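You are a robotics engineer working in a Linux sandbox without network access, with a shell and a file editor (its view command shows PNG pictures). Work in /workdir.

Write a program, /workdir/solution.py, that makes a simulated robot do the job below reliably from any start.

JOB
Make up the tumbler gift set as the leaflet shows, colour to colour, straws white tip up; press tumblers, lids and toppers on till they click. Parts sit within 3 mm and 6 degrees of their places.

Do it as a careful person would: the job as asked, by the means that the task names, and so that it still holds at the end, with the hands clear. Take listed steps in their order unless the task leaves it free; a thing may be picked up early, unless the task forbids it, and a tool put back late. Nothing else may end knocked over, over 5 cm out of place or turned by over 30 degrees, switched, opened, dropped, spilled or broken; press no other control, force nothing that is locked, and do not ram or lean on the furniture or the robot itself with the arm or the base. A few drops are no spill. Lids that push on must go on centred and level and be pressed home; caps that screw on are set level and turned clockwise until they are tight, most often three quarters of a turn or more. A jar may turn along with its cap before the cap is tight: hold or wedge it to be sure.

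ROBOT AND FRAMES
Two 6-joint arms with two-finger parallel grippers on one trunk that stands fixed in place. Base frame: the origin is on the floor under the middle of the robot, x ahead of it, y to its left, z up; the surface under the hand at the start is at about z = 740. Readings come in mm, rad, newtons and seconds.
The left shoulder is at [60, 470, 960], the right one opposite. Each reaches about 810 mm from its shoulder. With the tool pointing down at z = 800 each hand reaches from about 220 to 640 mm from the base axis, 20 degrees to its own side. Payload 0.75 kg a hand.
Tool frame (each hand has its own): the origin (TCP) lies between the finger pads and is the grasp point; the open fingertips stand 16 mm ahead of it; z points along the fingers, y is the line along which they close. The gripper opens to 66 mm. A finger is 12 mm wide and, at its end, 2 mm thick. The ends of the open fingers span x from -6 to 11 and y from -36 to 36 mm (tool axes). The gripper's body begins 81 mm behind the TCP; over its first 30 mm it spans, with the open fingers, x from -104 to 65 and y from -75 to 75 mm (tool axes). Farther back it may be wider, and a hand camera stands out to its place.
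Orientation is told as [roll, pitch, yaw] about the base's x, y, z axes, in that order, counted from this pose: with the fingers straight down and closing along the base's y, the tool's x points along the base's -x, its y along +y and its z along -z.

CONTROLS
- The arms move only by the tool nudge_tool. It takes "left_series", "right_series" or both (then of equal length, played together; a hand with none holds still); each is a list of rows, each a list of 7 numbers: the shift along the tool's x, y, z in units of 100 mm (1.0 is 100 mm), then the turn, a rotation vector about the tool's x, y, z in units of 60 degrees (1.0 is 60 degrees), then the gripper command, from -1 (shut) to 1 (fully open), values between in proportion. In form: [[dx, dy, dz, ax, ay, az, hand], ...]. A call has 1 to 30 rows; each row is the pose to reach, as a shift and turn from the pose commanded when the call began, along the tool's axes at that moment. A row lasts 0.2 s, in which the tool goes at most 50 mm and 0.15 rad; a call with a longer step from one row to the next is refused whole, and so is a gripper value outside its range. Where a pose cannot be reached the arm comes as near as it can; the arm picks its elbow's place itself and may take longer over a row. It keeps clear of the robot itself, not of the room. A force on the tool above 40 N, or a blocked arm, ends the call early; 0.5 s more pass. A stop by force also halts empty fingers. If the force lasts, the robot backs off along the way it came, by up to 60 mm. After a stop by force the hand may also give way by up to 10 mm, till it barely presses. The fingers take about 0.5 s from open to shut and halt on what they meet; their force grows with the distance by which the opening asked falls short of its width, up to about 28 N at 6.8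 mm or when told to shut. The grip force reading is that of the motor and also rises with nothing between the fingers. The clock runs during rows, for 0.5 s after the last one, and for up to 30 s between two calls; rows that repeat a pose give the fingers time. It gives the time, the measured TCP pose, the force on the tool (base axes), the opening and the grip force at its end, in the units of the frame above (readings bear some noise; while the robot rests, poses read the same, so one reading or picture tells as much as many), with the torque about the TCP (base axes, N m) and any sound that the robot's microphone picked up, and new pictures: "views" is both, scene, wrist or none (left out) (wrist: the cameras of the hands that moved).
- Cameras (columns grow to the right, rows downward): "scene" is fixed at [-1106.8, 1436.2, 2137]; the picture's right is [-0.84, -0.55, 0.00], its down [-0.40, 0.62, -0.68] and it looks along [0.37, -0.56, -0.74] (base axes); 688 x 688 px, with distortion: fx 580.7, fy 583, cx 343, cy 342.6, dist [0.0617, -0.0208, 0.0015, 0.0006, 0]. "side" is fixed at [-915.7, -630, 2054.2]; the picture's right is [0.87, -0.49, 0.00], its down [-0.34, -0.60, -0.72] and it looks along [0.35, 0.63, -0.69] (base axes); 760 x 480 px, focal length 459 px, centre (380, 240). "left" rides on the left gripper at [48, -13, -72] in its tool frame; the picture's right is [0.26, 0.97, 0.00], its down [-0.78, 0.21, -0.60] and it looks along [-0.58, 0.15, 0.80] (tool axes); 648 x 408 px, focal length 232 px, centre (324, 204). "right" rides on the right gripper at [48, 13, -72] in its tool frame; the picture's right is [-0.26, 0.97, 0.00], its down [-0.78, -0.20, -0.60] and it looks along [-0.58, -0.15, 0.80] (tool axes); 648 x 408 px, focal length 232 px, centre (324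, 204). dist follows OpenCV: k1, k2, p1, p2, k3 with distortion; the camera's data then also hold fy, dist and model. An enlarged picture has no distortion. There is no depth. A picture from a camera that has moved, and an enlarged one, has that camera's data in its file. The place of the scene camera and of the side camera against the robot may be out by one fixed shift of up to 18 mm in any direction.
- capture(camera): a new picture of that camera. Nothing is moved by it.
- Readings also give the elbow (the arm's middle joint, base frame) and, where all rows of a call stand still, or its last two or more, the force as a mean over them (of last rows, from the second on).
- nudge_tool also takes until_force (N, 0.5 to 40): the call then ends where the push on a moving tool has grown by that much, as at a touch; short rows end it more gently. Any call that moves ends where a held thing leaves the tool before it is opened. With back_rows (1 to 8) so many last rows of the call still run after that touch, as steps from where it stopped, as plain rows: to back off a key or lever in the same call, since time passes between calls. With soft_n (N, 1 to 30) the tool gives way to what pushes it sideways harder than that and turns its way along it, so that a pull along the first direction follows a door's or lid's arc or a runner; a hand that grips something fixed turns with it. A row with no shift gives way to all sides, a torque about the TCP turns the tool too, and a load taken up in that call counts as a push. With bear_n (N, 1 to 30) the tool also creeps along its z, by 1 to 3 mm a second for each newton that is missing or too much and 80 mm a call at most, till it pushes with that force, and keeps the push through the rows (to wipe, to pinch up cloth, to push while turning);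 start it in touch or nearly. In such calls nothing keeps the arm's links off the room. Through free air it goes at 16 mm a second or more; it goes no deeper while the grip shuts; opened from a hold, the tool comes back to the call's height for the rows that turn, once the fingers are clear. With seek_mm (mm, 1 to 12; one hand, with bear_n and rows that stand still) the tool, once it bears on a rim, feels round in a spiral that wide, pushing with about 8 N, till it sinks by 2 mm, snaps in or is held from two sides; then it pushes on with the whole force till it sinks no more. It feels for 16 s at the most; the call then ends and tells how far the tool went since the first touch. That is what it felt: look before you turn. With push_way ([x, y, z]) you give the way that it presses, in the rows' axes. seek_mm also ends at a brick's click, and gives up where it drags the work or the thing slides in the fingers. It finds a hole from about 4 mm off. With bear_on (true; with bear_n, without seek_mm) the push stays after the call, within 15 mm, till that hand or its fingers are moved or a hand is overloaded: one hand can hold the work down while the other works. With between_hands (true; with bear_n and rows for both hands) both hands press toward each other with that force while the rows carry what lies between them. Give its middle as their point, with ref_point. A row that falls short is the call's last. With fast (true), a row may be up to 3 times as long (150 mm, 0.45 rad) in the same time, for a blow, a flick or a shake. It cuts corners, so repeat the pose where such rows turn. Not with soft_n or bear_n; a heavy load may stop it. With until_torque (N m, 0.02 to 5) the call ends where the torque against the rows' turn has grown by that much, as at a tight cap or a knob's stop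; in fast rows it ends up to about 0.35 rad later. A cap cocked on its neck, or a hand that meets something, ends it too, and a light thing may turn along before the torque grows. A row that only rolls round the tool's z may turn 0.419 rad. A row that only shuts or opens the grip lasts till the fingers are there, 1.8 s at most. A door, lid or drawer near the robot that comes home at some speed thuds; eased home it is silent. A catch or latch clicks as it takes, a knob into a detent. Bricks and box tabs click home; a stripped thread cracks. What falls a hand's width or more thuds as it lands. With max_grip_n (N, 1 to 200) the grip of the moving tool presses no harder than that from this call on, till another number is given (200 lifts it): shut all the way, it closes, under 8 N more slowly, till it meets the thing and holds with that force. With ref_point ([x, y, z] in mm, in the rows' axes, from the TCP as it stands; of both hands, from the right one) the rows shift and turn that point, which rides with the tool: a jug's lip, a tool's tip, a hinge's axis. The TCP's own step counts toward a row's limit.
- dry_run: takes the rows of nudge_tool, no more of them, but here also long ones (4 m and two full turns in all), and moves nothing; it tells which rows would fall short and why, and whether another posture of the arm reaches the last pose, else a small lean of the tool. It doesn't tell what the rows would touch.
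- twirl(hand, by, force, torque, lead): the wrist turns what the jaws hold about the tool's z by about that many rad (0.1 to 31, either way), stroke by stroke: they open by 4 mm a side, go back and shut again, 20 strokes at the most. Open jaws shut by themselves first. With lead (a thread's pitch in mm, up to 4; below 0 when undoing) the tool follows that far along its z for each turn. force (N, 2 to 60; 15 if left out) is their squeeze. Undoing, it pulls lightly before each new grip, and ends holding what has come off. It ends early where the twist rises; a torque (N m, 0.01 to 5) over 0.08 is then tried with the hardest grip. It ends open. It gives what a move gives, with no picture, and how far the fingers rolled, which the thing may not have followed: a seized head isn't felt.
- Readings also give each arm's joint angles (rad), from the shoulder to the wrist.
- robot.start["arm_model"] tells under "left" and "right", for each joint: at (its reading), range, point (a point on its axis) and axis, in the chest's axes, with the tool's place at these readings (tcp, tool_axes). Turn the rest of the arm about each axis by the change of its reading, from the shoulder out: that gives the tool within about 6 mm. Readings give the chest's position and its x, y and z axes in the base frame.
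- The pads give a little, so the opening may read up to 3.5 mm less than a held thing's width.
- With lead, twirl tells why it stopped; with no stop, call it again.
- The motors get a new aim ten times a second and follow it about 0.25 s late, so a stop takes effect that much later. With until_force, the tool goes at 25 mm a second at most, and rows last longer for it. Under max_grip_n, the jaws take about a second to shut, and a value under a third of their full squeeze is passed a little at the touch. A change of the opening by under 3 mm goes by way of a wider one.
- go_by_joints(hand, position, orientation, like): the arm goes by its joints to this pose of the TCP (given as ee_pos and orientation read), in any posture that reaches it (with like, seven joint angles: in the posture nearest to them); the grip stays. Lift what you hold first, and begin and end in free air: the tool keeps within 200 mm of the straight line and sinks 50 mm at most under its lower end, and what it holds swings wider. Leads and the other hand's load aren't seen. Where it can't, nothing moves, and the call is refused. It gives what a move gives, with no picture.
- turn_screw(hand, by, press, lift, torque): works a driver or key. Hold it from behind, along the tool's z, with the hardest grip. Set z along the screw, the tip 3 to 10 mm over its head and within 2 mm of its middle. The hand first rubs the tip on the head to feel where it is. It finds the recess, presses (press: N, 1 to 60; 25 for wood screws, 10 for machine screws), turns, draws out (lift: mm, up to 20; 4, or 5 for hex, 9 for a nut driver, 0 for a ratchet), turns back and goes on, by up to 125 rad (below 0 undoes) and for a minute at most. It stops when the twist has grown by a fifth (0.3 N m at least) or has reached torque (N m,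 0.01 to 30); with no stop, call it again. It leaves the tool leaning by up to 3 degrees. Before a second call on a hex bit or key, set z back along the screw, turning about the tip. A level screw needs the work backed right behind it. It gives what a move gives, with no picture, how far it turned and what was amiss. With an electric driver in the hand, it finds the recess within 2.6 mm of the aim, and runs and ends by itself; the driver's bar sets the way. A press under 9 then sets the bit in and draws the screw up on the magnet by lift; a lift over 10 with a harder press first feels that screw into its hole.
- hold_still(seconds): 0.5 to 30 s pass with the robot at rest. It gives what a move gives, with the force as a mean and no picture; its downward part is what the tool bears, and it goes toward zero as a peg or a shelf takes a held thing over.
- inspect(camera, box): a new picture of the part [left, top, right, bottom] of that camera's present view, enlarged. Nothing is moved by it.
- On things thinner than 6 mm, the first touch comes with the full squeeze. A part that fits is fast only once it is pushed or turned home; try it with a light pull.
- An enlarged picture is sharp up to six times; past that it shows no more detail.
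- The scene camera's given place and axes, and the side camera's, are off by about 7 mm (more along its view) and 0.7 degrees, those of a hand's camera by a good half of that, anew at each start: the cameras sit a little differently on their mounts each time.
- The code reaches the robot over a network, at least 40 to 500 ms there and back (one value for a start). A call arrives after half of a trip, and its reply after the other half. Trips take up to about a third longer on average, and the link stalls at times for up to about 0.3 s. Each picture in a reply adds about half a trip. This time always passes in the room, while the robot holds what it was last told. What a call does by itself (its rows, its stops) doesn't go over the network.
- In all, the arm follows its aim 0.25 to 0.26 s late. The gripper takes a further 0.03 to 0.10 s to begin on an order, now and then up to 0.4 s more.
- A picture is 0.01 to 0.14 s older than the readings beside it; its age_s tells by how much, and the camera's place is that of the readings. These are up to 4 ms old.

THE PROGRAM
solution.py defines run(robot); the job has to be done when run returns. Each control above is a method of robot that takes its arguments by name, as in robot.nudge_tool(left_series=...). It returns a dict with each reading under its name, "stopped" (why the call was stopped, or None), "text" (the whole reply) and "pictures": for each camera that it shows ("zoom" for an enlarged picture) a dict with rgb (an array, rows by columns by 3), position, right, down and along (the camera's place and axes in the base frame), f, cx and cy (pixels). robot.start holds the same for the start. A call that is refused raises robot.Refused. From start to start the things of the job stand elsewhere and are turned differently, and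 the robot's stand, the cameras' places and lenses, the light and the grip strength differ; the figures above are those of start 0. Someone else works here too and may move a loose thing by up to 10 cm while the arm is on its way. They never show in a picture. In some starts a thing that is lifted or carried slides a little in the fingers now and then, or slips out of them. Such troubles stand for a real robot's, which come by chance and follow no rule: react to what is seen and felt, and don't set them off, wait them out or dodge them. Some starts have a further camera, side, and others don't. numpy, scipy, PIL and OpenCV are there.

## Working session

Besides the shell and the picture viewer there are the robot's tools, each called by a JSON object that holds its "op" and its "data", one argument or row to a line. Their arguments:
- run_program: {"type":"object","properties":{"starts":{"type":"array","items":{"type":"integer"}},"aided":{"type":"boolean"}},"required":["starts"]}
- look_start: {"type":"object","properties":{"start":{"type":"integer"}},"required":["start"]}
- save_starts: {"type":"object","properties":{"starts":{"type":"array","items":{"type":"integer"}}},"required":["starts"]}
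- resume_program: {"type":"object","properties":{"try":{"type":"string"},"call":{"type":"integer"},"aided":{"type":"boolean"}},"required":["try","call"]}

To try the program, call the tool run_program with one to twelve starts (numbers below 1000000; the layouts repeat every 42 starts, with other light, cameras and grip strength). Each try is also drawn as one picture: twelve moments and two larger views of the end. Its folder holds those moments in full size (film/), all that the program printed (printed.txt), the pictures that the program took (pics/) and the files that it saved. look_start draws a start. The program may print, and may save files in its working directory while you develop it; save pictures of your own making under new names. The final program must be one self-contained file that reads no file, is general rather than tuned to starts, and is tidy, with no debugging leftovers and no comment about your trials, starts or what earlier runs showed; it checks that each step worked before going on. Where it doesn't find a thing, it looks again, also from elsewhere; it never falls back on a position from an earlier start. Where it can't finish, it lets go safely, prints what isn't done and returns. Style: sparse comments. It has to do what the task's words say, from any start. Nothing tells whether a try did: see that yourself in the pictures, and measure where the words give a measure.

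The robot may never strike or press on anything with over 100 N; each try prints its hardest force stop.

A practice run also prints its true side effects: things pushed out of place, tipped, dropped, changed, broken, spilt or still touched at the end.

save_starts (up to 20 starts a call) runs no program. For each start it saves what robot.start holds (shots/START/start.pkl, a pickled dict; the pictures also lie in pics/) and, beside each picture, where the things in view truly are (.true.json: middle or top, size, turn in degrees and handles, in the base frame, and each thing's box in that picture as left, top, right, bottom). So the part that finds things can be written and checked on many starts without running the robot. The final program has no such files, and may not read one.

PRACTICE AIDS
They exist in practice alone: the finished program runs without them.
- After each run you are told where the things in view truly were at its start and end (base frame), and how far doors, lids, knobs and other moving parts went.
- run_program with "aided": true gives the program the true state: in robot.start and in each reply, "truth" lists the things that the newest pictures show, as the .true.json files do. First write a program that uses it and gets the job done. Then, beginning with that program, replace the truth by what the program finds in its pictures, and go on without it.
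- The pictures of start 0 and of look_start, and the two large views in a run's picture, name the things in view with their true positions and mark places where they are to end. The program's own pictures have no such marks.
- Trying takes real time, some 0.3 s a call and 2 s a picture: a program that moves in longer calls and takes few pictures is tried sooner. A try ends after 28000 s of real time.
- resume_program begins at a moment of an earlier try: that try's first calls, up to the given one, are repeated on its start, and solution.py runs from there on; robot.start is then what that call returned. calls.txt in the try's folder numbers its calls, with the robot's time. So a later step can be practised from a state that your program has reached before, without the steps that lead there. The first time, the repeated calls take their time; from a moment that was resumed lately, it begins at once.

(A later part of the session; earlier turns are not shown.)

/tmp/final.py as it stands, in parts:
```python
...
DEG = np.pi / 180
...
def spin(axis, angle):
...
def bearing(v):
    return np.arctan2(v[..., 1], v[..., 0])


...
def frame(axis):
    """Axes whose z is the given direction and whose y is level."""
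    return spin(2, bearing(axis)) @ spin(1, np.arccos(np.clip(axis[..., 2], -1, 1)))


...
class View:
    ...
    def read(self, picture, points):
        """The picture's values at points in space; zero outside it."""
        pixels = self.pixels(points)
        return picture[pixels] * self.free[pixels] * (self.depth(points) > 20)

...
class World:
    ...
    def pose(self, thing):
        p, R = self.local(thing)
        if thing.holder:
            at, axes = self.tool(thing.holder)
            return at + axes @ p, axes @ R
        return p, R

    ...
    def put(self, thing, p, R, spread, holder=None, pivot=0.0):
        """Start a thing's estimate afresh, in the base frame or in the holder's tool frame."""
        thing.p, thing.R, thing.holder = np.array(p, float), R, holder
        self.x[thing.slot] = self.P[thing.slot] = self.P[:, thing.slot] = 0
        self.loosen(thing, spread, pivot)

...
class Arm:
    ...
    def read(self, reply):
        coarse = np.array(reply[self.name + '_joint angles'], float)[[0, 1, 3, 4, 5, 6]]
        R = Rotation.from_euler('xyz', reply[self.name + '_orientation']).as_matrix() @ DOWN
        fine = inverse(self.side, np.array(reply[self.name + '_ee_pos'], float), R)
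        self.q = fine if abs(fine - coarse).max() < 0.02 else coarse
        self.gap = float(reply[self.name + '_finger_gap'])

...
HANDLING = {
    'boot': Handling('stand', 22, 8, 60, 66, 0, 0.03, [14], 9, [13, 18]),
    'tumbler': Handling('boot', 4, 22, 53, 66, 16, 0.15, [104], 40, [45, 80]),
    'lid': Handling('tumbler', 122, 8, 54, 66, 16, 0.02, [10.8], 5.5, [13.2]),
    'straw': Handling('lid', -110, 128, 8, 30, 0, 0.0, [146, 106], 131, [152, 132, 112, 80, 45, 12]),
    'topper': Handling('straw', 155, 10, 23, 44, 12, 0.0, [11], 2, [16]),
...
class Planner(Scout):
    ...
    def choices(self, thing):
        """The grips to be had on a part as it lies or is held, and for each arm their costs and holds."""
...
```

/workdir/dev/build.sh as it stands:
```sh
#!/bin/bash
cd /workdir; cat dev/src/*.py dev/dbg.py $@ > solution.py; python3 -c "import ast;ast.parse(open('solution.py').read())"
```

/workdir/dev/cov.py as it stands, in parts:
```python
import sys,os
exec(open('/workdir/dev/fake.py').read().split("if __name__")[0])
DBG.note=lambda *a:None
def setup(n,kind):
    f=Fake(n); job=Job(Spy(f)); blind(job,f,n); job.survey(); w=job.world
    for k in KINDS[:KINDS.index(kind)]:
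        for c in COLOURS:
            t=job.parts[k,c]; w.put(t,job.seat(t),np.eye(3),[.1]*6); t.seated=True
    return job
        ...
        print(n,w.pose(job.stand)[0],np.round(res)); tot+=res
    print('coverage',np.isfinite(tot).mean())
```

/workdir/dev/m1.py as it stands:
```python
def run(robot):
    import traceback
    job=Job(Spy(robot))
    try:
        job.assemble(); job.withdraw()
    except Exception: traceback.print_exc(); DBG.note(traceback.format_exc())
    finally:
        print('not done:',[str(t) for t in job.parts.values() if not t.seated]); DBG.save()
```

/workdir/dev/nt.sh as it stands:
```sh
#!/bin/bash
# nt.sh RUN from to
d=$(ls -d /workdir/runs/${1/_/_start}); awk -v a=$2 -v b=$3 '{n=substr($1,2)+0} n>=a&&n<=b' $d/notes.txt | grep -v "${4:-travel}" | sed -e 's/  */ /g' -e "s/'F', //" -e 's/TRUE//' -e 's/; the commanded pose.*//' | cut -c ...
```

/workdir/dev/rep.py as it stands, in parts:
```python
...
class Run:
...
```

```bash
cd /workdir; export OMP_NUM_THREADS=1 OPENBLAS_NUM_THREADS=1; cat > dev/cov2.py <<'E'
import sys,os
exec(open('/workdir/dev/cov.py').read().split("if __name__")[0])
if os.environ.get('B'): HANDLING['straw']=HANDLING['straw']._replace(berth=float(os.environ['B']))
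tot=[]
for n in map(int,sys.argv[1:]):
    job=setup(n,'straw'); w=job.world; t=job.parts['straw','teal']; s,R=w.pose(job.stand)
    if R[0,1]<0: R=R@spin(2,np.pi)
    print(n,s,round(bearing(R[:,0])/DEG))
    for y in (-110,-90,-80,-72,-66,66,72,80,90,110):
        res=[]
        for x in (-80,-40,0,40,80):
            p=s+R@[x,y,4.1]; a=R[:,0]
            w.put(t,p-a*t.height/2,frame(a),[.1]*6); res.append(min(c.min() for c,_ in job.choices(t)[1].values()))
        print('  ',y,np.round(res)); tot+=res
print('coverage',np.isfinite(tot).mean())
E
(python3 dev/cov2.py 3 6 > /tmp/c1.txt & B=17 python3 dev/cov2.py 3 6 > /tmp/c2.txt; wait); paste /tmp/c1.txt /tmp/c2.txt | expand -t 50
```

```text
Traceback (most recent call last):
  File "/workdir/dev/cov2.py", line 2, in <module>
    exec(open('/workdir/dev/cov.py').read().split("if __name__")[0])
    ~~~~^^^^^^^^^^^^^^^^^^^^^^^^^^^^^^^^^^^^^^^^^^^^^^^^^^^^^^^^^^^^
  File "<string>", line 2
    exec(open('/workdir/dev/fake.py').read().split("
                                                   ^
SyntaxError: unterminated string literal (detected at line 2)
Traceback (most recent call last):
  File "/workdir/dev/cov2.py", line 2, in <module>
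    exec(open('/workdir/dev/cov.py').read().split("if __name__")[0])
    ~~~~^^^^^^^^^^^^^^^^^^^^^^^^^^^^^^^^^^^^^^^^^^^^^^^^^^^^^^^^^^^^
  File "<string>", line 2
    exec(open('/workdir/dev/fake.py').read().split("
                                                   ^
SyntaxError: unterminated string literal (detected at line 2)
```

```bash
cd /workdir; export OMP_NUM_THREADS=1 OPENBLAS_NUM_THREADS=1; sed -i '2s/.split("if __name__")/.rsplit("if __name__",1)/' dev/cov2.py; (python3 dev/cov2.py 3 6 > /tmp/c1.txt & B=17 python3 dev/cov2.py 3 6 > /tmp/c2.txt; wait); paste /tmp/c1.txt /tmp/c2.txt | expand -t 50
```

```text
3 [457.  118.5 740. ] -95                         3 [457.  118.5 740. ] -95
   -110 [4. 5. 7. 7. 7.]                             -110 [4. 5. 6. 6. 6.]
   -90 [ 5. 13. 12. 12.  9.]                         -90 [5. 8. 9. 9. 5.]
   -80 [ 5. 27. 27. 27.  4.]                         -80 [ 5. 17. 15. 15.  4.]
   -72 [ 5. inf inf inf  4.]                         -72 [ 5. inf inf inf  4.]
   -66 [ 6. inf inf inf  5.]                         -66 [ 6. inf inf inf  5.]
   66 [ 5. inf inf inf  5.]                          66 [ 5. inf inf inf  5.]
   72 [ 4. inf inf inf  4.]                          72 [ 4. inf inf inf  4.]
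   80 [ 6. inf inf inf  5.]                          80 [ 6. 20. 22. inf  5.]
   90 [ 7. 17. 19. 18.  6.]                          90 [ 7. 10. 16. 12.  6.]
   110 [10. 12. 13. 13.  9.]                         110 [10. 12. 13. 11.  8.]
6 [537.  -43.8 740. ] -88                         6 [537.  -43.8 740. ] -88
   -110 [4. 5. 7. 5. 4.]                             -110 [4. 5. 6. 5. 4.]
   -90 [ 4. 13. 13. 13.  4.]                         -90 [ 4.  7. 11.  8.  4.]
   -80 [ 4. 33. 30. 29.  4.]                         -80 [ 4. 16. 16. 16.  4.]
   -72 [ 4. inf inf inf  4.]                         -72 [ 4. inf inf inf  4.]
   -66 [ 5. inf inf inf  6.]                         -66 [ 5. inf inf inf  6.]
   66 [14. inf inf inf 14.]                          66 [14. inf inf inf 14.]
   72 [14. inf inf inf 16.]                          72 [14. inf inf inf 16.]
   80 [16. inf inf inf 17.]                          80 [15. inf inf inf 17.]
   90 [16. inf inf inf 18.]                          90 [16. inf inf 26. 17.]
   110 [21. inf inf 25. 19.]                         110 [20. inf inf 23. 19.]
coverage 0.65                                     coverage 0.68
```

```bash
cd /workdir; grep -l "left the tool" runs/*/notes.txt; dev/build.sh dev/m1.py; du -sh runs; df -h . | tail -1
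```

```text
runs/007_start4/notes.txt
runs/009_start2/notes.txt
runs/009_start4/notes.txt
runs/012_start3/notes.txt
runs/013_start26/notes.txt
6.9G	runs
/dev/vda        252G  8.7G   73G  11% /
```

{"op": "run_program", "data": {
  "starts": [421,464,508,551,595,639,682,725]
}}

```text
start 421: the program ran to its end; ended at 1323 s after 592 calls; force stops 0; side effects: none; picture: runs/018_start421/film.png
truly, at the start (base frame, mm): gift stand middle [527.0, 191.0, 755.0], turned 85.0 degrees; pink boot middle [442.0, 460.0, 757.0], turned 27.0 degrees; pink straw middle [462.0, -125.0, 826.0], turned -90.0 degrees; teal boot middle [537.0, 393.0, 757.0], turned -91.0 degrees; teal straw middle [557.0, -126.0, 826.0], turned -90.0 degrees; purple boot middle [621.0, 533.0, 753.0], turned 168.0 degrees; purple straw middle [367.0, -124.0, 826.0], turned -90.0 degrees; pink skinny tumbler middle [330.0, 495.0, 809.0], turned -36.0 degrees; pink straw lid middle [459.0, -183.0, 749.0], turned -141.0 degrees; pink straw topper middle [388.0, -19.0, 756.0], turned -24.0 degrees; teal skinny tumbler middle [332.0, 273.0, 805.0], turned 153.0 degrees; teal straw lid middle [343.0, 62.0, 751.0], turned 104.0 degrees; teal straw topper middle [407.0, -90.0, 756.0], turned -170.0 degrees; purple skinny tumbler middle [420.0, 594.0, 805.0], turned -180.0 degrees; purple straw lid middle [318.0, 152.0, 749.0], turned -165.0 degrees; purple straw topper middle [473.0, 8.0, 756.0], turned -41.0 degrees
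truly, at the end (base frame, mm): gift stand middle [527.0, 191.0, 755.0], turned 85.0 degrees; pink boot middle [514.0, 105.0, 775.0], turned -13.0 degrees; pink straw middle [513.0, 105.0, 861.0], turned -90.0 degrees; teal boot middle [522.0, 192.0, 775.0], turned -122.0 degrees; teal straw middle [522.0, 192.0, 861.0], turned 97.0 degrees; purple boot middle [530.0, 276.0, 775.0], turned 146.0 degrees; purple straw middle [529.0, 277.0, 861.0], turned -52.0 degrees; pink skinny tumbler middle [514.0, 105.0, 831.0], turned -77.0 degrees; pink straw lid middle [514.0, 105.0, 897.0], turned 156.0 degrees; pink straw topper middle [514.0, 105.0, 946.0], turned -3.0 degrees; teal skinny tumbler middle [522.0, 192.0, 831.0], turned 163.0 degrees; teal straw lid middle [522.0, 192.0, 897.0], turned 135.0 degrees; teal straw topper middle [522.0, 192.0, 946.0], turned -140.0 degrees; purple skinny tumbler middle [530.0, 276.0, 831.0], turned 139.0 degrees; purple straw lid middle [530.0, 276.0, 897.0], turned -135.0 degrees; purple straw topper middle [529.0, 277.0, 946.0], turned 11.0 degrees
the purple topper is not where it was
not done: []
calls 592 wall 2126 sim 1322.4

start 464: the program ran to its end; ended at 1013 s after 537 calls; force stops 0; side effects: none; picture: runs/018_start464/film.png
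truly, at the start (base frame, mm): gift stand middle [450.0, 51.0, 755.0], turned -89.0 degrees; pink boot middle [686.0, 314.0, 753.0], turned -126.0 degrees; pink straw middle [385.0, -276.0, 826.0], turned -90.0 degrees; teal boot middle [373.0, 266.0, 757.0], turned -69.0 degrees; teal straw middle [480.0, -276.0, 826.0], turned -90.0 degrees; purple boot middle [289.0, 89.0, 753.0], turned -168.0 degrees; purple straw middle [290.0, -276.0, 826.0], turned -90.0 degrees; pink skinny tumbler middle [357.0, 361.0, 809.0], turned 160.0 degrees; pink straw lid middle [298.0, -12.0, 749.0], turned 161.0 degrees; pink straw topper middle [447.0, -227.0, 756.0], turned -33.0 degrees; teal skinny tumbler middle [309.0, 457.0, 805.0], turned 94.0 degrees; teal straw lid middle [334.0, -385.0, 749.0], turned 44.0 degrees; teal straw topper middle [452.0, -370.0, 752.0], turned 70.0 degrees; purple skinny tumbler middle [454.0, 248.0, 809.0], turned -91.0 degrees; purple straw lid middle [340.0, -154.0, 753.0], turned 28.0 degrees; purple straw topper middle [506.0, -211.0, 756.0], turned 158.0 degrees
truly, at the end (base frame, mm): gift stand middle [450.0, 51.0, 755.0], turned -89.0 degrees; pink boot middle [457.0, 138.0, 775.0], turned -33.0 degrees; pink straw middle [457.0, 138.0, 861.0], turned 24.0 degrees; teal boot middle [456.0, 51.0, 775.0], turned -155.0 degrees; teal straw middle [456.0, 52.0, 861.0], turned -18.0 degrees; purple boot middle [457.0, -36.0, 775.0], turned 150.0 degrees; purple straw middle [457.0, -35.0, 861.0], turned -50.0 degrees; pink skinny tumbler middle [457.0, 138.0, 831.0], turned 140.0 degrees; pink straw lid middle [457.0, 138.0, 897.0], turned -179.0 degrees; pink straw topper middle [456.0, 136.0, 946.0], turned 76.0 degrees; teal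 skinny tumbler middle [456.0, 51.0, 831.0], turned 43.0 degrees; teal straw lid middle [456.0, 51.0, 897.0], turned -17.0 degrees; teal straw topper middle [456.0, 51.0, 946.0], turned -151.0 degrees; purple skinny tumbler middle [457.0, -36.0, 831.0], turned -146.0 degrees; purple straw lid middle [457.0, -36.0, 897.0], turned 47.0 degrees; purple straw topper middle [457.0, -35.0, 946.0], turned -163.0 degrees
not done: []
calls 537 wall 1489 sim 1013.3

start 508: the program ran to its end; ended at 959 s after 519 calls; force stops 0; side effects: none; picture: runs/018_start508/film.png
truly, at the start (base frame, mm): gift stand middle [475.0, 0.0, 755.0], turned -90.0 degrees; pink boot middle [456.0, 411.0, 753.0], turned -6.0 degrees; pink straw middle [447.0, -320.0, 826.0], turned -86.0 degrees; teal boot middle [565.0, 292.0, 757.0], turned -97.0 degrees; teal straw middle [542.0, -314.0, 826.0], turned -86.0 degrees; purple boot middle [483.0, 198.0, 757.0], turned -120.0 degrees; purple straw middle [352.0, -326.0, 826.0], turned -86.0 degrees; pink skinny tumbler middle [373.0, 394.0, 805.0], turned -84.0 degrees; pink straw lid middle [577.0, -22.0, 749.0], turned 3.0 degrees; pink straw topper middle [321.0, -96.0, 752.0], turned -50.0 degrees; teal skinny tumbler middle [386.0, 262.0, 809.0], turned -146.0 degrees; teal straw lid middle [555.0, -198.0, 753.0], turned 55.0 degrees; teal straw topper middle [379.0, -176.0, 756.0], turned -83.0 degrees; purple skinny tumbler middle [353.0, 56.0, 805.0], turned 139.0 degrees; purple straw lid middle [461.0, -476.0, 749.0], turned 47.0 degrees; purple straw topper middle [389.0, -327.0, 756.0], turned -117.0 degrees
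truly, at the end (base frame, mm): gift stand middle [475.0, 0.0, 755.0], turned -90.0 degrees; pink boot middle [482.0, 87.0, 775.0], turned 143.0 degrees; pink straw middle [481.0, 87.0, 861.0], turned -136.0 degrees; teal boot middle [481.0, -1.0, 775.0], turned -113.0 degrees; teal straw middle [480.0, -2.0, 861.0], turned -87.0 degrees; purple boot middle [482.0, -85.0, 775.0], turned -41.0 degrees; purple straw middle [482.0, -86.0, 861.0], turned -107.0 degrees; pink skinny tumbler middle [482.0, 87.0, 831.0], turned -114.0 degrees; pink straw lid middle [482.0, 87.0, 897.0], turned 103.0 degrees; pink straw topper middle [482.0, 87.0, 946.0], turned -19.0 degrees; teal skinny tumbler middle [481.0, -1.0, 831.0], turned -136.0 degrees; teal straw lid middle [481.0, -1.0, 897.0], turned 85.0 degrees; teal straw topper middle [481.0, -1.0, 946.0], turned -133.0 degrees; purple skinny tumbler middle [482.0, -85.0, 831.0], turned 118.0 degrees; purple straw lid middle [482.0, -85.0, 897.0], turned 157.0 degrees; purple straw topper middle [482.0, -86.0, 946.0], turned -47.0 degrees
not done: []
calls 519 wall 1467 sim 959.4

start 551: the program ran to its end; ended at 1109 s after 539 calls; force stops 0; side effects: none; picture: runs/018_start551/film.png
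truly, at the start (base frame, mm): gift stand middle [475.0, 200.0, 755.0], turned -90.0 degrees; pink boot middle [648.0, 538.0, 753.0], turned 55.0 degrees; pink straw middle [435.0, -126.0, 826.0], turned -90.0 degrees; teal boot middle [584.0, 225.0, 753.0], turned -168.0 degrees; teal straw middle [530.0, -126.0, 826.0], turned -90.0 degrees; purple boot middle [348.0, 152.0, 753.0], turned 164.0 degrees; purple straw middle [340.0, -126.0, 826.0], turned -90.0 degrees; pink skinny tumbler middle [357.0, 419.0, 809.0], turned 163.0 degrees; pink straw lid middle [336.0, -226.0, 749.0], turned -92.0 degrees; pink straw topper middle [318.0, 74.0, 752.0], turned -94.0 degrees; teal skinny tumbler middle [312.0, 320.0, 805.0], turned 146.0 degrees; teal straw lid middle [411.0, 10.0, 753.0], turned -106.0 degrees; teal straw topper middle [386.0, -132.0, 756.0], turned 162.0 degrees; purple skinny tumbler middle [433.0, 613.0, 805.0], turned 109.0 degrees; purple straw lid middle [465.0, -73.0, 753.0], turned -87.0 degrees; purple straw topper middle [495.0, -240.0, 752.0], turned -99.0 degrees
truly, at the end (base frame, mm): gift stand middle [475.0, 200.0, 755.0], turned -90.0 degrees; pink boot middle [480.0, 285.0, 775.0], turned 25.0 degrees; pink straw middle [479.0, 285.0, 861.0], turned -80.0 degrees; teal boot middle [480.0, 200.0, 775.0], turned 161.0 degrees; teal straw middle [481.0, 199.0, 861.0], turned 10.0 degrees; purple boot middle [481.0, 113.0, 775.0], turned 173.0 degrees; purple straw middle [481.0, 112.0, 861.0], turned -57.0 degrees; pink skinny tumbler middle [480.0, 285.0, 831.0], turned 153.0 degrees; pink straw lid middle [480.0, 285.0, 897.0], turned -42.0 degrees; pink straw topper middle [480.0, 285.0, 946.0], turned -34.0 degrees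; teal skinny tumbler middle [480.0, 200.0, 831.0], turned 147.0 degrees; teal straw lid middle [480.0, 200.0, 897.0], turned -96.0 degrees; teal straw topper middle [480.0, 199.0, 946.0], turned 172.0 degrees; purple skinny tumbler middle [481.0, 113.0, 831.0], turned 49.0 degrees; purple straw lid middle [481.0, 113.0, 897.0], turned -78.0 degrees; purple straw topper middle [481.0, 112.0, 946.0], turned -90.0 degrees
not done: []
calls 539 wall 1594 sim 1109.3

start 595: the program ran to its end; ended at 952 s after 520 calls; force stops 0; side effects: none; picture: runs/018_start595/film.png
truly, at the start (base frame, mm): gift stand middle [502.0, -2.0, 755.0], turned -78.0 degrees; pink boot middle [422.0, 209.0, 757.0], turned -90.0 degrees; pink straw middle [433.0, -320.0, 826.0], turned -89.0 degrees; teal boot middle [517.0, 209.0, 757.0], turned -90.0 degrees; teal straw middle [528.0, -318.0, 826.0], turned -89.0 degrees; purple boot middle [354.0, 82.0, 753.0], turned -168.0 degrees; purple straw middle [338.0, -322.0, 826.0], turned -89.0 degrees; pink skinny tumbler middle [314.0, 273.0, 809.0], turned 129.0 degrees; pink straw lid middle [432.0, -411.0, 749.0], turned 30.0 degrees; pink straw topper middle [351.0, -118.0, 752.0], turned -108.0 degrees; teal skinny tumbler middle [330.0, 408.0, 805.0], turned -99.0 degrees; teal straw lid middle [302.0, -26.0, 749.0], turned -10.0 degrees; teal straw topper middle [697.0, -329.0, 752.0], turned -73.0 degrees; purple skinny tumbler middle [450.0, 316.0, 809.0], turned -63.0 degrees; purple straw lid middle [337.0, -489.0, 749.0], turned 105.0 degrees; purple straw topper middle [368.0, -294.0, 756.0], turned -3.0 degrees
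truly, at the end (base frame, mm): gift stand middle [502.0, -2.0, 755.0], turned -78.0 degrees; pink boot middle [491.0, 82.0, 775.0], turned -59.0 degrees; pink straw middle [491.0, 83.0, 861.0], turned 21.0 degrees; teal boot middle [509.0, -2.0, 775.0], turned -109.0 degrees; teal straw middle [509.0, -1.0, 861.0], turned -19.0 degrees; purple boot middle [526.0, -85.0, 775.0], turned 169.0 degrees; purple straw middle [527.0, -85.0, 861.0], turned -49.0 degrees; pink skinny tumbler middle [491.0, 82.0, 831.0], turned 135.0 degrees; pink straw lid middle [491.0, 82.0, 897.0], turned 0.0 degrees; pink straw topper middle [491.0, 83.0, 946.0], turned -88.0 degrees; teal skinny tumbler middle [509.0, -2.0, 831.0], turned -179.0 degrees; teal straw lid middle [509.0, -2.0, 897.0], turned 30.0 degrees; teal straw topper middle [509.0, -1.0, 946.0], turned -23.0 degrees; purple skinny tumbler middle [526.0, -85.0, 831.0], turned -115.0 degrees; purple straw lid middle [526.0, -85.0, 897.0], turned -125.0 degrees; purple straw topper middle [527.0, -85.0, 946.0], turned 127.0 degrees
not done: []
calls 520 wall 1431 sim 951.7

start 639: the program ran to its end; ended at 958 s after 503 calls; force stops 0; side effects: none; picture: runs/018_start639/film.png
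truly, at the start (base frame, mm): gift stand middle [425.0, 250.0, 755.0], turned -90.0 degrees; pink boot middle [695.0, 593.0, 753.0], turned 107.0 degrees; pink straw middle [385.0, -76.0, 826.0], turned -90.0 degrees; teal boot middle [528.0, 344.0, 753.0], turned 174.0 degrees; teal straw middle [480.0, -76.0, 826.0], turned -90.0 degrees; purple boot middle [335.0, 464.0, 757.0], turned 38.0 degrees; purple straw middle [290.0, -76.0, 826.0], turned -90.0 degrees; pink skinny tumbler middle [427.0, 483.0, 809.0], turned -4.0 degrees; pink straw lid middle [312.0, 279.0, 749.0], turned -11.0 degrees; pink straw topper middle [340.0, -193.0, 752.0], turned -40.0 degrees; teal skinny tumbler middle [392.0, 646.0, 805.0], turned -90.0 degrees; teal straw lid middle [310.0, 131.0, 749.0], turned 3.0 degrees; teal straw topper middle [424.0, -32.0, 756.0], turned 44.0 degrees; purple skinny tumbler middle [578.0, 638.0, 805.0], turned -23.0 degrees; purple straw lid middle [412.0, 56.0, 753.0], turned 65.0 degrees; purple straw topper middle [444.0, -92.0, 756.0], turned 38.0 degrees
truly, at the end (base frame, mm): gift stand middle [425.0, 250.0, 755.0], turned -90.0 degrees; pink boot middle [431.0, 335.0, 775.0], turned 128.0 degrees; pink straw middle [431.0, 335.0, 861.0], turned -50.0 degrees; teal boot middle [431.0, 251.0, 775.0], turned -57.0 degrees; teal straw middle [431.0, 251.0, 861.0], turned -49.0 degrees; purple boot middle [432.0, 163.0, 775.0], turned -61.0 degrees; purple straw middle [432.0, 163.0, 861.0], turned -60.0 degrees; pink skinny tumbler middle [431.0, 335.0, 831.0], turned -23.0 degrees; pink straw lid middle [431.0, 335.0, 897.0], turned 19.0 degrees; pink straw topper middle [431.0, 335.0, 946.0], turned 20.0 degrees; teal skinny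 tumbler middle [431.0, 251.0, 831.0], turned -110.0 degrees; teal straw lid middle [431.0, 251.0, 897.0], turned 23.0 degrees; teal straw topper middle [431.0, 251.0, 946.0], turned 64.0 degrees; purple skinny tumbler middle [432.0, 163.0, 831.0], turned -154.0 degrees; purple straw lid middle [432.0, 163.0, 897.0], turned 95.0 degrees; purple straw topper middle [432.0, 163.0, 946.0], turned 38.0 degrees
not done: []
calls 503 wall 1407 sim 958.1

start 682: the program ran to its end; ended at 1315 s after 635 calls; force stops 0; side effects: none; picture: runs/018_start682/film.png
truly, at the start (base frame, mm): gift stand middle [512.0, 97.0, 755.0], turned 107.0 degrees; pink boot middle [700.0, 347.0, 753.0], turned 152.0 degrees; pink straw middle [435.0, -226.0, 826.0], turned -90.0 degrees; teal boot middle [308.0, 129.0, 753.0], turned -8.0 degrees; teal straw middle [530.0, -226.0, 826.0], turned -90.0 degrees; purple boot middle [342.0, 343.0, 757.0], turned 22.0 degrees; purple straw middle [340.0, -226.0, 826.0], turned -90.0 degrees; pink skinny tumbler middle [486.0, 499.0, 805.0], turned -23.0 degrees; pink straw lid middle [660.0, -216.0, 749.0], turned -4.0 degrees; pink straw topper middle [476.0, -358.0, 752.0], turned 166.0 degrees; teal skinny tumbler middle [391.0, 508.0, 805.0], turned -100.0 degrees; teal straw lid middle [463.0, -153.0, 753.0], turned 178.0 degrees; teal straw topper middle [537.0, -177.0, 756.0], turned 145.0 degrees; purple skinny tumbler middle [518.0, 343.0, 809.0], turned 38.0 degrees; purple straw lid middle [391.0, -381.0, 749.0], turned -90.0 degrees; purple straw topper middle [293.0, -27.0, 752.0], turned -164.0 degrees
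truly, at the end (base frame, mm): gift stand middle [512.0, 97.0, 755.0], turned 107.0 degrees; pink boot middle [532.0, 13.0, 775.0], turned 134.0 degrees; pink straw middle [531.0, 12.0, 861.0], turned -13.0 degrees; teal boot middle [507.0, 95.0, 775.0], turned 29.0 degrees; teal straw middle [508.0, 96.0, 861.0], turned 50.0 degrees; purple boot middle [482.0, 177.0, 775.0], turned 11.0 degrees; purple straw middle [482.0, 177.0, 861.0], turned -158.0 degrees; pink skinny tumbler middle [532.0, 13.0, 831.0], turned -144.0 degrees; pink straw lid middle [532.0, 13.0, 897.0], turned -14.0 degrees; pink straw topper middle [534.0, 13.0, 946.0], turned -64.0 degrees; teal skinny tumbler middle [507.0, 95.0, 831.0], turned -134.0 degrees; teal straw lid middle [507.0, 95.0, 897.0], turned -135.0 degrees; teal straw topper middle [507.0, 95.0, 946.0], turned 114.0 degrees; purple skinny tumbler middle [482.0, 177.0, 831.0], turned 18.0 degrees; purple straw lid middle [482.0, 177.0, 897.0], turned -9.0 degrees; purple straw topper middle [482.0, 177.0, 946.0], turned -114.0 degrees
the left arm was stopped: stopped in row 8 (left hand): the held thing left the tool; the commanded pose is now the measured one
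the teal topper is not where it was
not done: []
calls 635 wall 2053 sim 1314.8

start 725: the program ran to its end; ended at 1000 s after 542 calls; force stops 0; side effects: none; picture: runs/018_start725/film.png
truly, at the start (base frame, mm): gift stand middle [470.0, -10.0, 755.0], turned -88.0 degrees; pink boot middle [585.0, 119.0, 753.0], turned 0.0 degrees; pink straw middle [435.0, -326.0, 826.0], turned -90.0 degrees; teal boot middle [467.0, 202.0, 757.0], turned 59.0 degrees; teal straw middle [530.0, -326.0, 826.0], turned -90.0 degrees; purple boot middle [325.0, 234.0, 757.0], turned 140.0 degrees; purple straw middle [340.0, -326.0, 826.0], turned -90.0 degrees; pink skinny tumbler middle [456.0, 310.0, 809.0], turned 24.0 degrees; pink straw lid middle [691.0, -281.0, 749.0], turned 138.0 degrees; pink straw topper middle [582.0, -58.0, 752.0], turned 2.0 degrees; teal skinny tumbler middle [681.0, 392.0, 805.0], turned -86.0 degrees; teal straw lid middle [406.0, -505.0, 749.0], turned 174.0 degrees; teal straw topper middle [620.0, -299.0, 752.0], turned 131.0 degrees; purple skinny tumbler middle [351.0, 397.0, 805.0], turned 16.0 degrees; purple straw lid middle [312.0, -89.0, 749.0], turned -1.0 degrees; purple straw topper middle [489.0, -297.0, 756.0], turned -57.0 degrees
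truly, at the end (base frame, mm): gift stand middle [470.0, -10.0, 755.0], turned -88.0 degrees; pink boot middle [473.0, 75.0, 775.0], turned -9.0 degrees; pink straw middle [472.0, 76.0, 861.0], turned 24.0 degrees; teal boot middle [476.0, -10.0, 775.0], turned -22.0 degrees; teal straw middle [475.0, -10.0, 861.0], turned -20.0 degrees; purple boot middle [479.0, -95.0, 775.0], turned 29.0 degrees; purple straw middle [479.0, -96.0, 861.0], turned -80.0 degrees; pink skinny tumbler middle [473.0, 75.0, 831.0], turned 4.0 degrees; pink straw lid middle [473.0, 75.0, 897.0], turned 156.0 degrees; pink straw topper middle [472.0, 76.0, 946.0], turned -8.0 degrees; teal skinny tumbler middle [476.0, -10.0, 831.0], turned 175.0 degrees; teal straw lid middle [476.0, -10.0, 897.0], turned -66.0 degrees; teal straw topper middle [475.0, -10.0, 946.0], turned -170.0 degrees; purple skinny tumbler middle [479.0, -95.0, 831.0], turned -53.0 degrees; purple straw lid middle [479.0, -96.0, 897.0], turned -21.0 degrees; purple straw topper middle [479.0, -96.0, 946.0], turned -37.0 degrees
the pink lid is not where it was
not done: []
calls 542 wall 1490 sim 999.6
```

```bash
cd /workdir; python3 dev/sm.py 018_682 | cut -c1-200; grep -h "home? .* topper" runs/01[678]_*/notes.txt | sed 's/.*True//' | tr -d '[]' | awk '{printf "%.1f ", sqrt($1*$1+$2*$2)}'; echo; n=$(grep "home? pink topper" runs/018_start682/notes.txt | head -1 | sed 's/^\[\([0-9]*\)\].*/\1/'); dev/nt.sh 018_682 $((n-24)) $((n+24)) travel | cut -c1-170; tail -22 runs/018_start682/notes.txt | grep review
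```

```text
== 018_start682
 44 pi boot l c2.2 t30 o0.7 A
 74 te boot l c1.7 t10 o0.7 A
107 pu boot l c1.8 t0 o0.5 A
132 pi tumb l c2.3 t30 o1.4 A SNAP p9
165 te tumb l c0.0 t10
      [176] teal tumbler: the left arm was stopped: stopped in row 8 (left hand): the held thing left the tool; the
      [178] dropped teal tumbler [388.7 507.1 768.3]
      [193] located teal tumbler [388.7 505.2 805. ] [ -0.2  -0.2 100. ] None
193 te tumb l c0.0 t10 o1.2 A SNAP p7
226 pu tumb l c0.0 t10 o1.2 A SNAP
254 pi lid r c2.9 t40 o0.9 A SNAP p14
290 te lid r c7.2 t50 o0.9 A SNAP
316 pu lid r c2.6 t0 VIA
336 pu lid l c0.1 t10 o0.7 A SNAP
365 pi stra r c4.2 t50 o6.0 o1.1 A
395 te stra r c6.2 t60 o5.6 o1.2 A
425 pu stra l c5.2 t60 o5.1 o1.1 A
456 pi topp r c4.1 t40 o1.7 A SNAP
534 te topp r c6.1 t50 !rtop
      [537] teal topper: the teal topper is not where it was
      [560] located teal topper [ 498.8 -102.3  757.6] [ -0.2  -0.1 100. ] None
560 te topp r c6.5 t50 o1.8 A SNAP p10
593 pu topp l c0.1 t10 o1.1 A SNAP
0.3 0.6 0.9 0.7 0.4 0.2 0.4 0.1 0.7 0.8 0.6 1.2 0.4 0.3 0.4 0.5 0.6 0.4 0.2 0.4 0.8 0.6 0.9 0.4 0.3 0.6 1.1 0.4 0.5 0.3 0.7 1.1 0.4 0.2 0.4 0.5 0.2 0.9 0.5 1.7 1.6 0.4 1.2 0.7 0.8 0.3 0.1 0.4 0.2 0.3 0.4 1.5 1.2 0.5 0.4 0.7 0.9 0.5 0.7 0.3 0.5 0.1 0.7 1.9 1.0 0.3 2.6 2.8 2.5 2.7 0.8 0.6 0.3 2.3 0.2 0.4 
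[464] gap 22.4 ([-5.6, -3.3, 1.8], 32.7)
[466] look r f232 pink topper 45 0.98 1
[466] held cost 2.0 tilt 41 h 19 None None None
[469] look r f232 pink straw 38 0.84 0 | pink topper 45 0.96 0
[469] observe doubt 1.7 at -138
[471] look r f387 pink straw 49 0.78 0 | pink topper 71 0.97 0
[472] look l f969 pink straw 47 0.96 0 | pink topper 40 0.97 0
[474] look r f383 pink straw 51 0.78 1 | pink topper 69 0.96 0
[475] look l f1104 pink straw 52 0.90 0 | pink topper 47 0.94 0
[476] servo [-0.2 -1.8 -1. ]
[477] servo [-0.4 -1.6 -0.9]
[478] servo [-0.4 -1.7 -0.7]
[479] servo [-0.9 -1. 0.3]
[480] above est off [-0.2 -0.3 11.9] lean [0.3 0.2] ([-5.3, -3.6, -2.7], 33.0) 22.4 
[481] in est off [1.1 0.5 6.4] lean [-0.2 -0.1] ([-1.7, -0.9, -1.0], 33.0) 22.4 
[482] TEXT None ['heard: snap']
[482] down est off [ 0.2 0.4 -0.7] lean [-0. -0.3] click ([-2.5, -3.3, -1.9], 33.1) 22.4 
[483] servo [0.7 0.8 1.3]
[484] servo [-0.1 0.1 0.1]
[487] look r f402 pink straw 9 1.00 2 | pink topper 75 0.96 0
[488] look l f1112 pink straw 16 1.00 1 | pink topper 89 0.96 1
[488] left est off [-0.2 0.2 -0.3] lean [1.5 1.3] click ([8.4, 9.4, 3.2], 0.0) 39.3 
[488] home? pink topper aside 0.4 high -0.3 lean 2.0 True [ 2.1 1.5 13.2]
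[491] look l f444 pink topper 70 0.83 0
[495] look l f397 pink topper 70 0.91 0
[495] servo [ 0.3 -0.5 -0.1]
[497] look l f366 pink topper 79 0.92 0
[497] servo [ 0.9 -0.3 1.6]
[498] gap 22.1 ([12.1, -12.9, 2.9], 32.9)
[499] servo [ 1.9 1.7 -0.3]
[500] servo [ 1.4 1.6 -0.1]
[506] look l f463 pink straw 2 0.00 0 !! | pink topper 75 0.87 0
[506] left est off [-0.2 0.9 -0.1] lean [-0.1 0.9] click ([1.7, -0.7, 0.6], 0.0) 66.0 
[506] home? pink topper aside 1.0 high -0.1 lean 0.9 True [ 1.8 2.2 13.3]
[508] look l f448 pink topper 68 0.88 0
[510] look l f399 pink topper 65 0.94 0
[510] servo [ 0.5 -1.5 -0.3]
[512] look l f375 pink topper 75 0.96 4
[512] servo [0.1 1. 3.3]
[634]   review stand ['53 0.92 0', '78 0.90 0', '103 0.95 0', '108 0.94 0']
[634]   review pink boot ['5 0.00 0', '3 0.00 0', '8 0.75 0', '9 0.89 0']
[634]   review teal boot ['4 0.00 0', '4 0.00 0', '8 1.00 0', '9 0.67 0']
[634]   review purple boot ['8 0.62 0', '10 0.80 0', '9 0.78 0', '9 0.56 0']
[634]   review pink tumbler ['19 0.95 0', '20 1.00 0', '65 0.78 0', '67 0.84 0']
[634]   review teal tumbler ['45 0.80 0', '46 0.89 0', '65 0.77 0', '66 0.83 0']
[634]   review purple tumbler ['67 0.87 0', '67 0.84 0', '44 0.93 0', '42 0.81 0']
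[634]   review pink lid ['32 0.97 0', '34 1.00 0', '45 1.00 0', '54 1.00 0']
[634]   review teal lid ['42 1.00 0', '43 0.86 0', '42 0.98 0', '45 1.00 0']
[634]   review purple lid ['56 0.98 0', '57 0.96 0', '23 1.00 0', '38 0.97 0']
[634]   review pink straw ['4 0.00 0', '4 0.00 0', '15 0.73 0', '14 0.71 0']
[634]   review teal straw ['12 0.83 0', '14 0.79 0', '12 0.92 0', '16 0.88 0']
[634]   review purple straw ['11 0.82 0', '14 0.93 0', '10 1.00 0', '4 0.00 0']
[634]   review pink topper ['38 0.97 0', '38 0.97 0', '40 0.95 0', '23 0.96 0']
[634]   review teal topper ['38 0.95 0', '38 1.00 0', '38 1.00 0', '38 0.92 0']
[634]   review purple topper ['46 1.00 0', '47 0.98 0', '30 1.00 0', '39 0.85 0']
```

```bash
cd /workdir; dev/nt.sh 018_682 512 535 travel | cut -c1-170; for r in runs/018_*; do grep -H "home? .* topper" $r/notes.txt | sed 's/runs.//;s/.notes.txt//' | awk -F'True' '{s=$2; gsub(/[][]/,"",s); split(s,a," "); if (sqrt(a[1]^2+a[2]^2)>1.3) print}' ; done; cat > /tmp/a.py <<'E'
exec(open('/workdir/dev/rep.py').read().split("if __name__")[0])
r=Run('018_682')
for n in range(479,535):
    nm,k,o=r.log[n-1]
    if nm=='nudge_tool':
        h=list(k)[0].split('_')[0]; print(n,h,len(k[h+'_series']),o[h+'_ee_pos'],o[h+'_orientation'],o[h+'_finger_gap'],o[h+'_wrist_force'])
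E
python3 /tmp/a.py
```

```text
[512] look l f375 pink topper 75 0.96 4
[512] servo [0.1 1. 3.3]
[513] servo [-1.4 0.1 -0.2]
[514] gap 22.2 ([-2.4, 1.0, 1.0], 33.2)
[515] servo [1.2 1.7 3. ]
[516] servo [-0.2 2.8 0.1]
[520] look l f462 pink straw 0 0.00 0 !! | pink topper 74 0.86 0
[520] left est off [0.2 0.2 0.5] lean [-0.1 0.7] click ([0.7, -0.2, -0.7], 0.1) 66.0 
[520] home? pink topper aside 0.3 high 0.5 lean 0.7 True [ 1.8 1.8 13.9]
[522] look l f442 pink topper 70 0.89 0
[524] look l f393 pink topper 73 0.97 0
[524] servo [-0.9 -1.5 -4.9]
[526] look l f365 pink topper 82 0.93 1
[526] servo [ 0.6 -1.6 -0.3]
[527] servo [-0.9 1.2 0.8]
[528] gap 21.5 ([3.0, -2.8, 1.5], 32.7)
[529] servo [1.8 1.4 1.9]
[530] servo [0.6 1.5 0.4]
[534] look l f468 pink straw 0 0.00 0 !! | pink topper 72 0.94 0
[534] left est off [ 0.3 -0.2 0.3] lean [0.5 0.3] click ([0.1, 0.9, 0.2], 0.1) 66.0 
[534] home? pink topper aside 0.4 high 0.3 lean 0.5 True [ 2.5 1. 13.8]
[534] teal topper: right cost 6.1 tilt 50 yaw -40 h 18 axis z 1.00 skew 0 None None
018_start464:[514] home? pink topper aside 0.1 high -0.1 lean 1.4 True [ 0.8 -1.3 13.3]
018_start639:[433] home? teal topper aside 0.4 high -0.2 lean 1.7 True [ 1.9 -0.1 13.3]
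018_start682:[488] home? pink topper aside 0.4 high -0.3 lean 2.0 True [ 2.1  1.5 13.2]
018_start682:[506] home? pink topper aside 1.0 high -0.1 lean 0.9 True [ 1.8  2.2 13.3]
018_start682:[520] home? pink topper aside 0.3 high 0.5 lean 0.7 True [ 1.8  1.8 13.9]
018_start682:[534] home? pink topper aside 0.4 high 0.3 lean 0.5 True [ 2.5  1.  13.8]
018_start725:[491] home? pink topper aside 0.4 high -0.2 lean 1.8 True [ 1.7 -1.5 13.3]
479 right 4 [527.6, 10.7, 984.3] [0.026, -0.743, 0.848] 22.4 [-8.8, -8.2, -4.0]
480 right 4 [528.4, 11.5, 982.4] [0.028, -0.742, 0.846] 22.4 [-5.3, -3.6, -2.7]
481 right 6 [529.4, 12.0, 976.9] [0.024, -0.752, 0.846] 22.4 [-1.7, -0.9, -1.0]
482 right 6 [528.7, 11.6, 969.9] [0.031, -0.753, 0.845] 22.4 [-2.5, -3.3, -1.9]
483 right 4 [528.3, 11.7, 971.5] [0.026, -0.754, 0.846] 22.4 [8.8, 8.9, 2.1]
484 right 4 [527.6, 11.0, 970.3] [0.028, -0.749, 0.847] 22.4 [-8.0, -7.4, -2.6]
485 right 3 [527.5, 12.0, 971.3] [0.034, -0.752, 0.843] 39.3 [2.5, 3.0, 0.1]
486 right 9 [528.3, 13.7, 1011.2] [0.036, -0.756, 0.843] 39.3 [8.4, 9.4, 3.2]
489 right 21 [339.7, -499.5, 1051.6] [0.007, -0.043, -0.009] 66.0 [5.1, -1.9, 2.4]
490 left 11 [528.8, 14.0, 1012.7] [-0.007, -0.539, -0.675] 43.9 [9.8, -9.5, 2.4]
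492 left 8 [529.8, 14.2, 985.5] [-0.002, -0.541, -0.677] 43.9 [7.4, -7.9, 1.7]
494 left 1 [528.9, 13.7, 985.5] [-0.007, -0.54, -0.673] 43.9 [3.7, -3.1, 0.0]
496 left 8 [529.6, 13.9, 966.8] [-0.003, -0.539, -0.679] 43.9 [10.5, -10.8, 1.3]
498 left 5 [529.4, 13.6, 965.6] [-0.005, -0.541, -0.679] 22.1 [12.1, -12.9, 2.9]
499 left 4 [528.1, 12.9, 965.6] [-0.003, -0.543, -0.675] 22.1 [-3.0, 3.1, -0.7]
500 left 4 [527.6, 12.8, 965.8] [-0.003, -0.545, -0.675] 22.0 [0.6, 0.1, 1.2]
501 left 4 [527.4, 12.9, 966.5] [-0.003, -0.545, -0.677] 22.1 [6.8, -5.9, 1.7]
502 left 3 [527.5, 12.7, 966.7] [-0.003, -0.546, -0.677] 39.2 [6.9, -5.8, 1.1]
503 left 10 [526.6, 14.1, 1012.4] [-0.002, -0.543, -0.674] 39.2 [-12.7, 12.7, -5.4]
505 left 1 [527.6, 12.5, 1011.3] [-0.005, -0.55, -0.674] 39.2 [9.9, -9.6, 3.9]
507 left 5 [528.4, 13.8, 1016.7] [-0.01, -0.543, -0.672] 44.3 [8.5, -9.2, 4.7]
509 left 8 [528.5, 13.7, 985.7] [-0.011, -0.537, -0.675] 44.3 [9.9, -10.1, 1.9]
511 left 8 [527.4, 15.8, 967.7] [-0.005, -0.537, -0.676] 44.3 [-7.9, 8.3, -2.1]
513 left 4 [525.9, 14.9, 964.2] [-0.005, -0.532, -0.681] 44.3 [-8.1, 7.3, -3.8]
514 left 5 [526.1, 14.9, 964.7] [-0.005, -0.534, -0.681] 22.2 [-2.4, 1.0, 1.0]
515 left 4 [526.1, 13.6, 968.0] [-0.003, -0.524, -0.677] 22.2 [1.7, -1.4, 0.0]
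516 left 4 [524.8, 14.6, 965.1] [-0.003, -0.513, -0.676] 22.2 [-5.9, 6.0, -2.4]
517 left 4 [526.3, 12.7, 967.3] [-0.004, -0.524, -0.677] 22.2 [8.2, -7.6, 1.8]
518 left 3 [526.0, 12.5, 964.4] [-0.004, -0.524, -0.677] 39.2 [11.6, -11.8, 2.1]
519 left 10 [525.5, 11.9, 1011.8] [-0.011, -0.531, -0.675] 39.2 [9.6, -10.4, 4.3]
521 left 5 [528.4, 15.8, 1009.2] [-0.003, -0.534, -0.679] 44.3 [-3.3, 3.6, -3.8]
523 left 7 [527.3, 12.7, 981.3] [-0.005, -0.536, -0.678] 44.3 [8.6, -9.6, 0.6]
525 left 7 [528.1, 12.8, 965.6] [-0.007, -0.541, -0.675] 44.3 [11.8, -11.4, 2.1]
527 left 4 [526.7, 15.6, 966.7] [-0.007, -0.536, -0.675] 44.3 [-7.6, 9.1, -3.7]
528 left 5 [527.2, 15.5, 967.3] [-0.004, -0.539, -0.677] 21.5 [3.0, -2.8, 1.5]
529 left 4 [526.6, 13.3, 969.5] [-0.004, -0.527, -0.677] 21.5 [6.3, -6.7, 0.1]
530 left 4 [525.5, 13.4, 968.0] [-0.007, -0.52, -0.675] 21.5 [-7.8, 9.0, -5.4]
531 left 4 [527.2, 13.1, 970.0] [-0.002, -0.529, -0.677] 21.5 [8.7, -8.3, 2.9]
532 left 3 [527.1, 11.9, 970.0] [-0.005, -0.532, -0.677] 39.7 [1.9, -1.7, 0.6]
533 left 10 [527.2, 12.3, 1018.3] [-0.007, -0.536, -0.672] 39.7 [-13.1, 15.6, -5.6]
```

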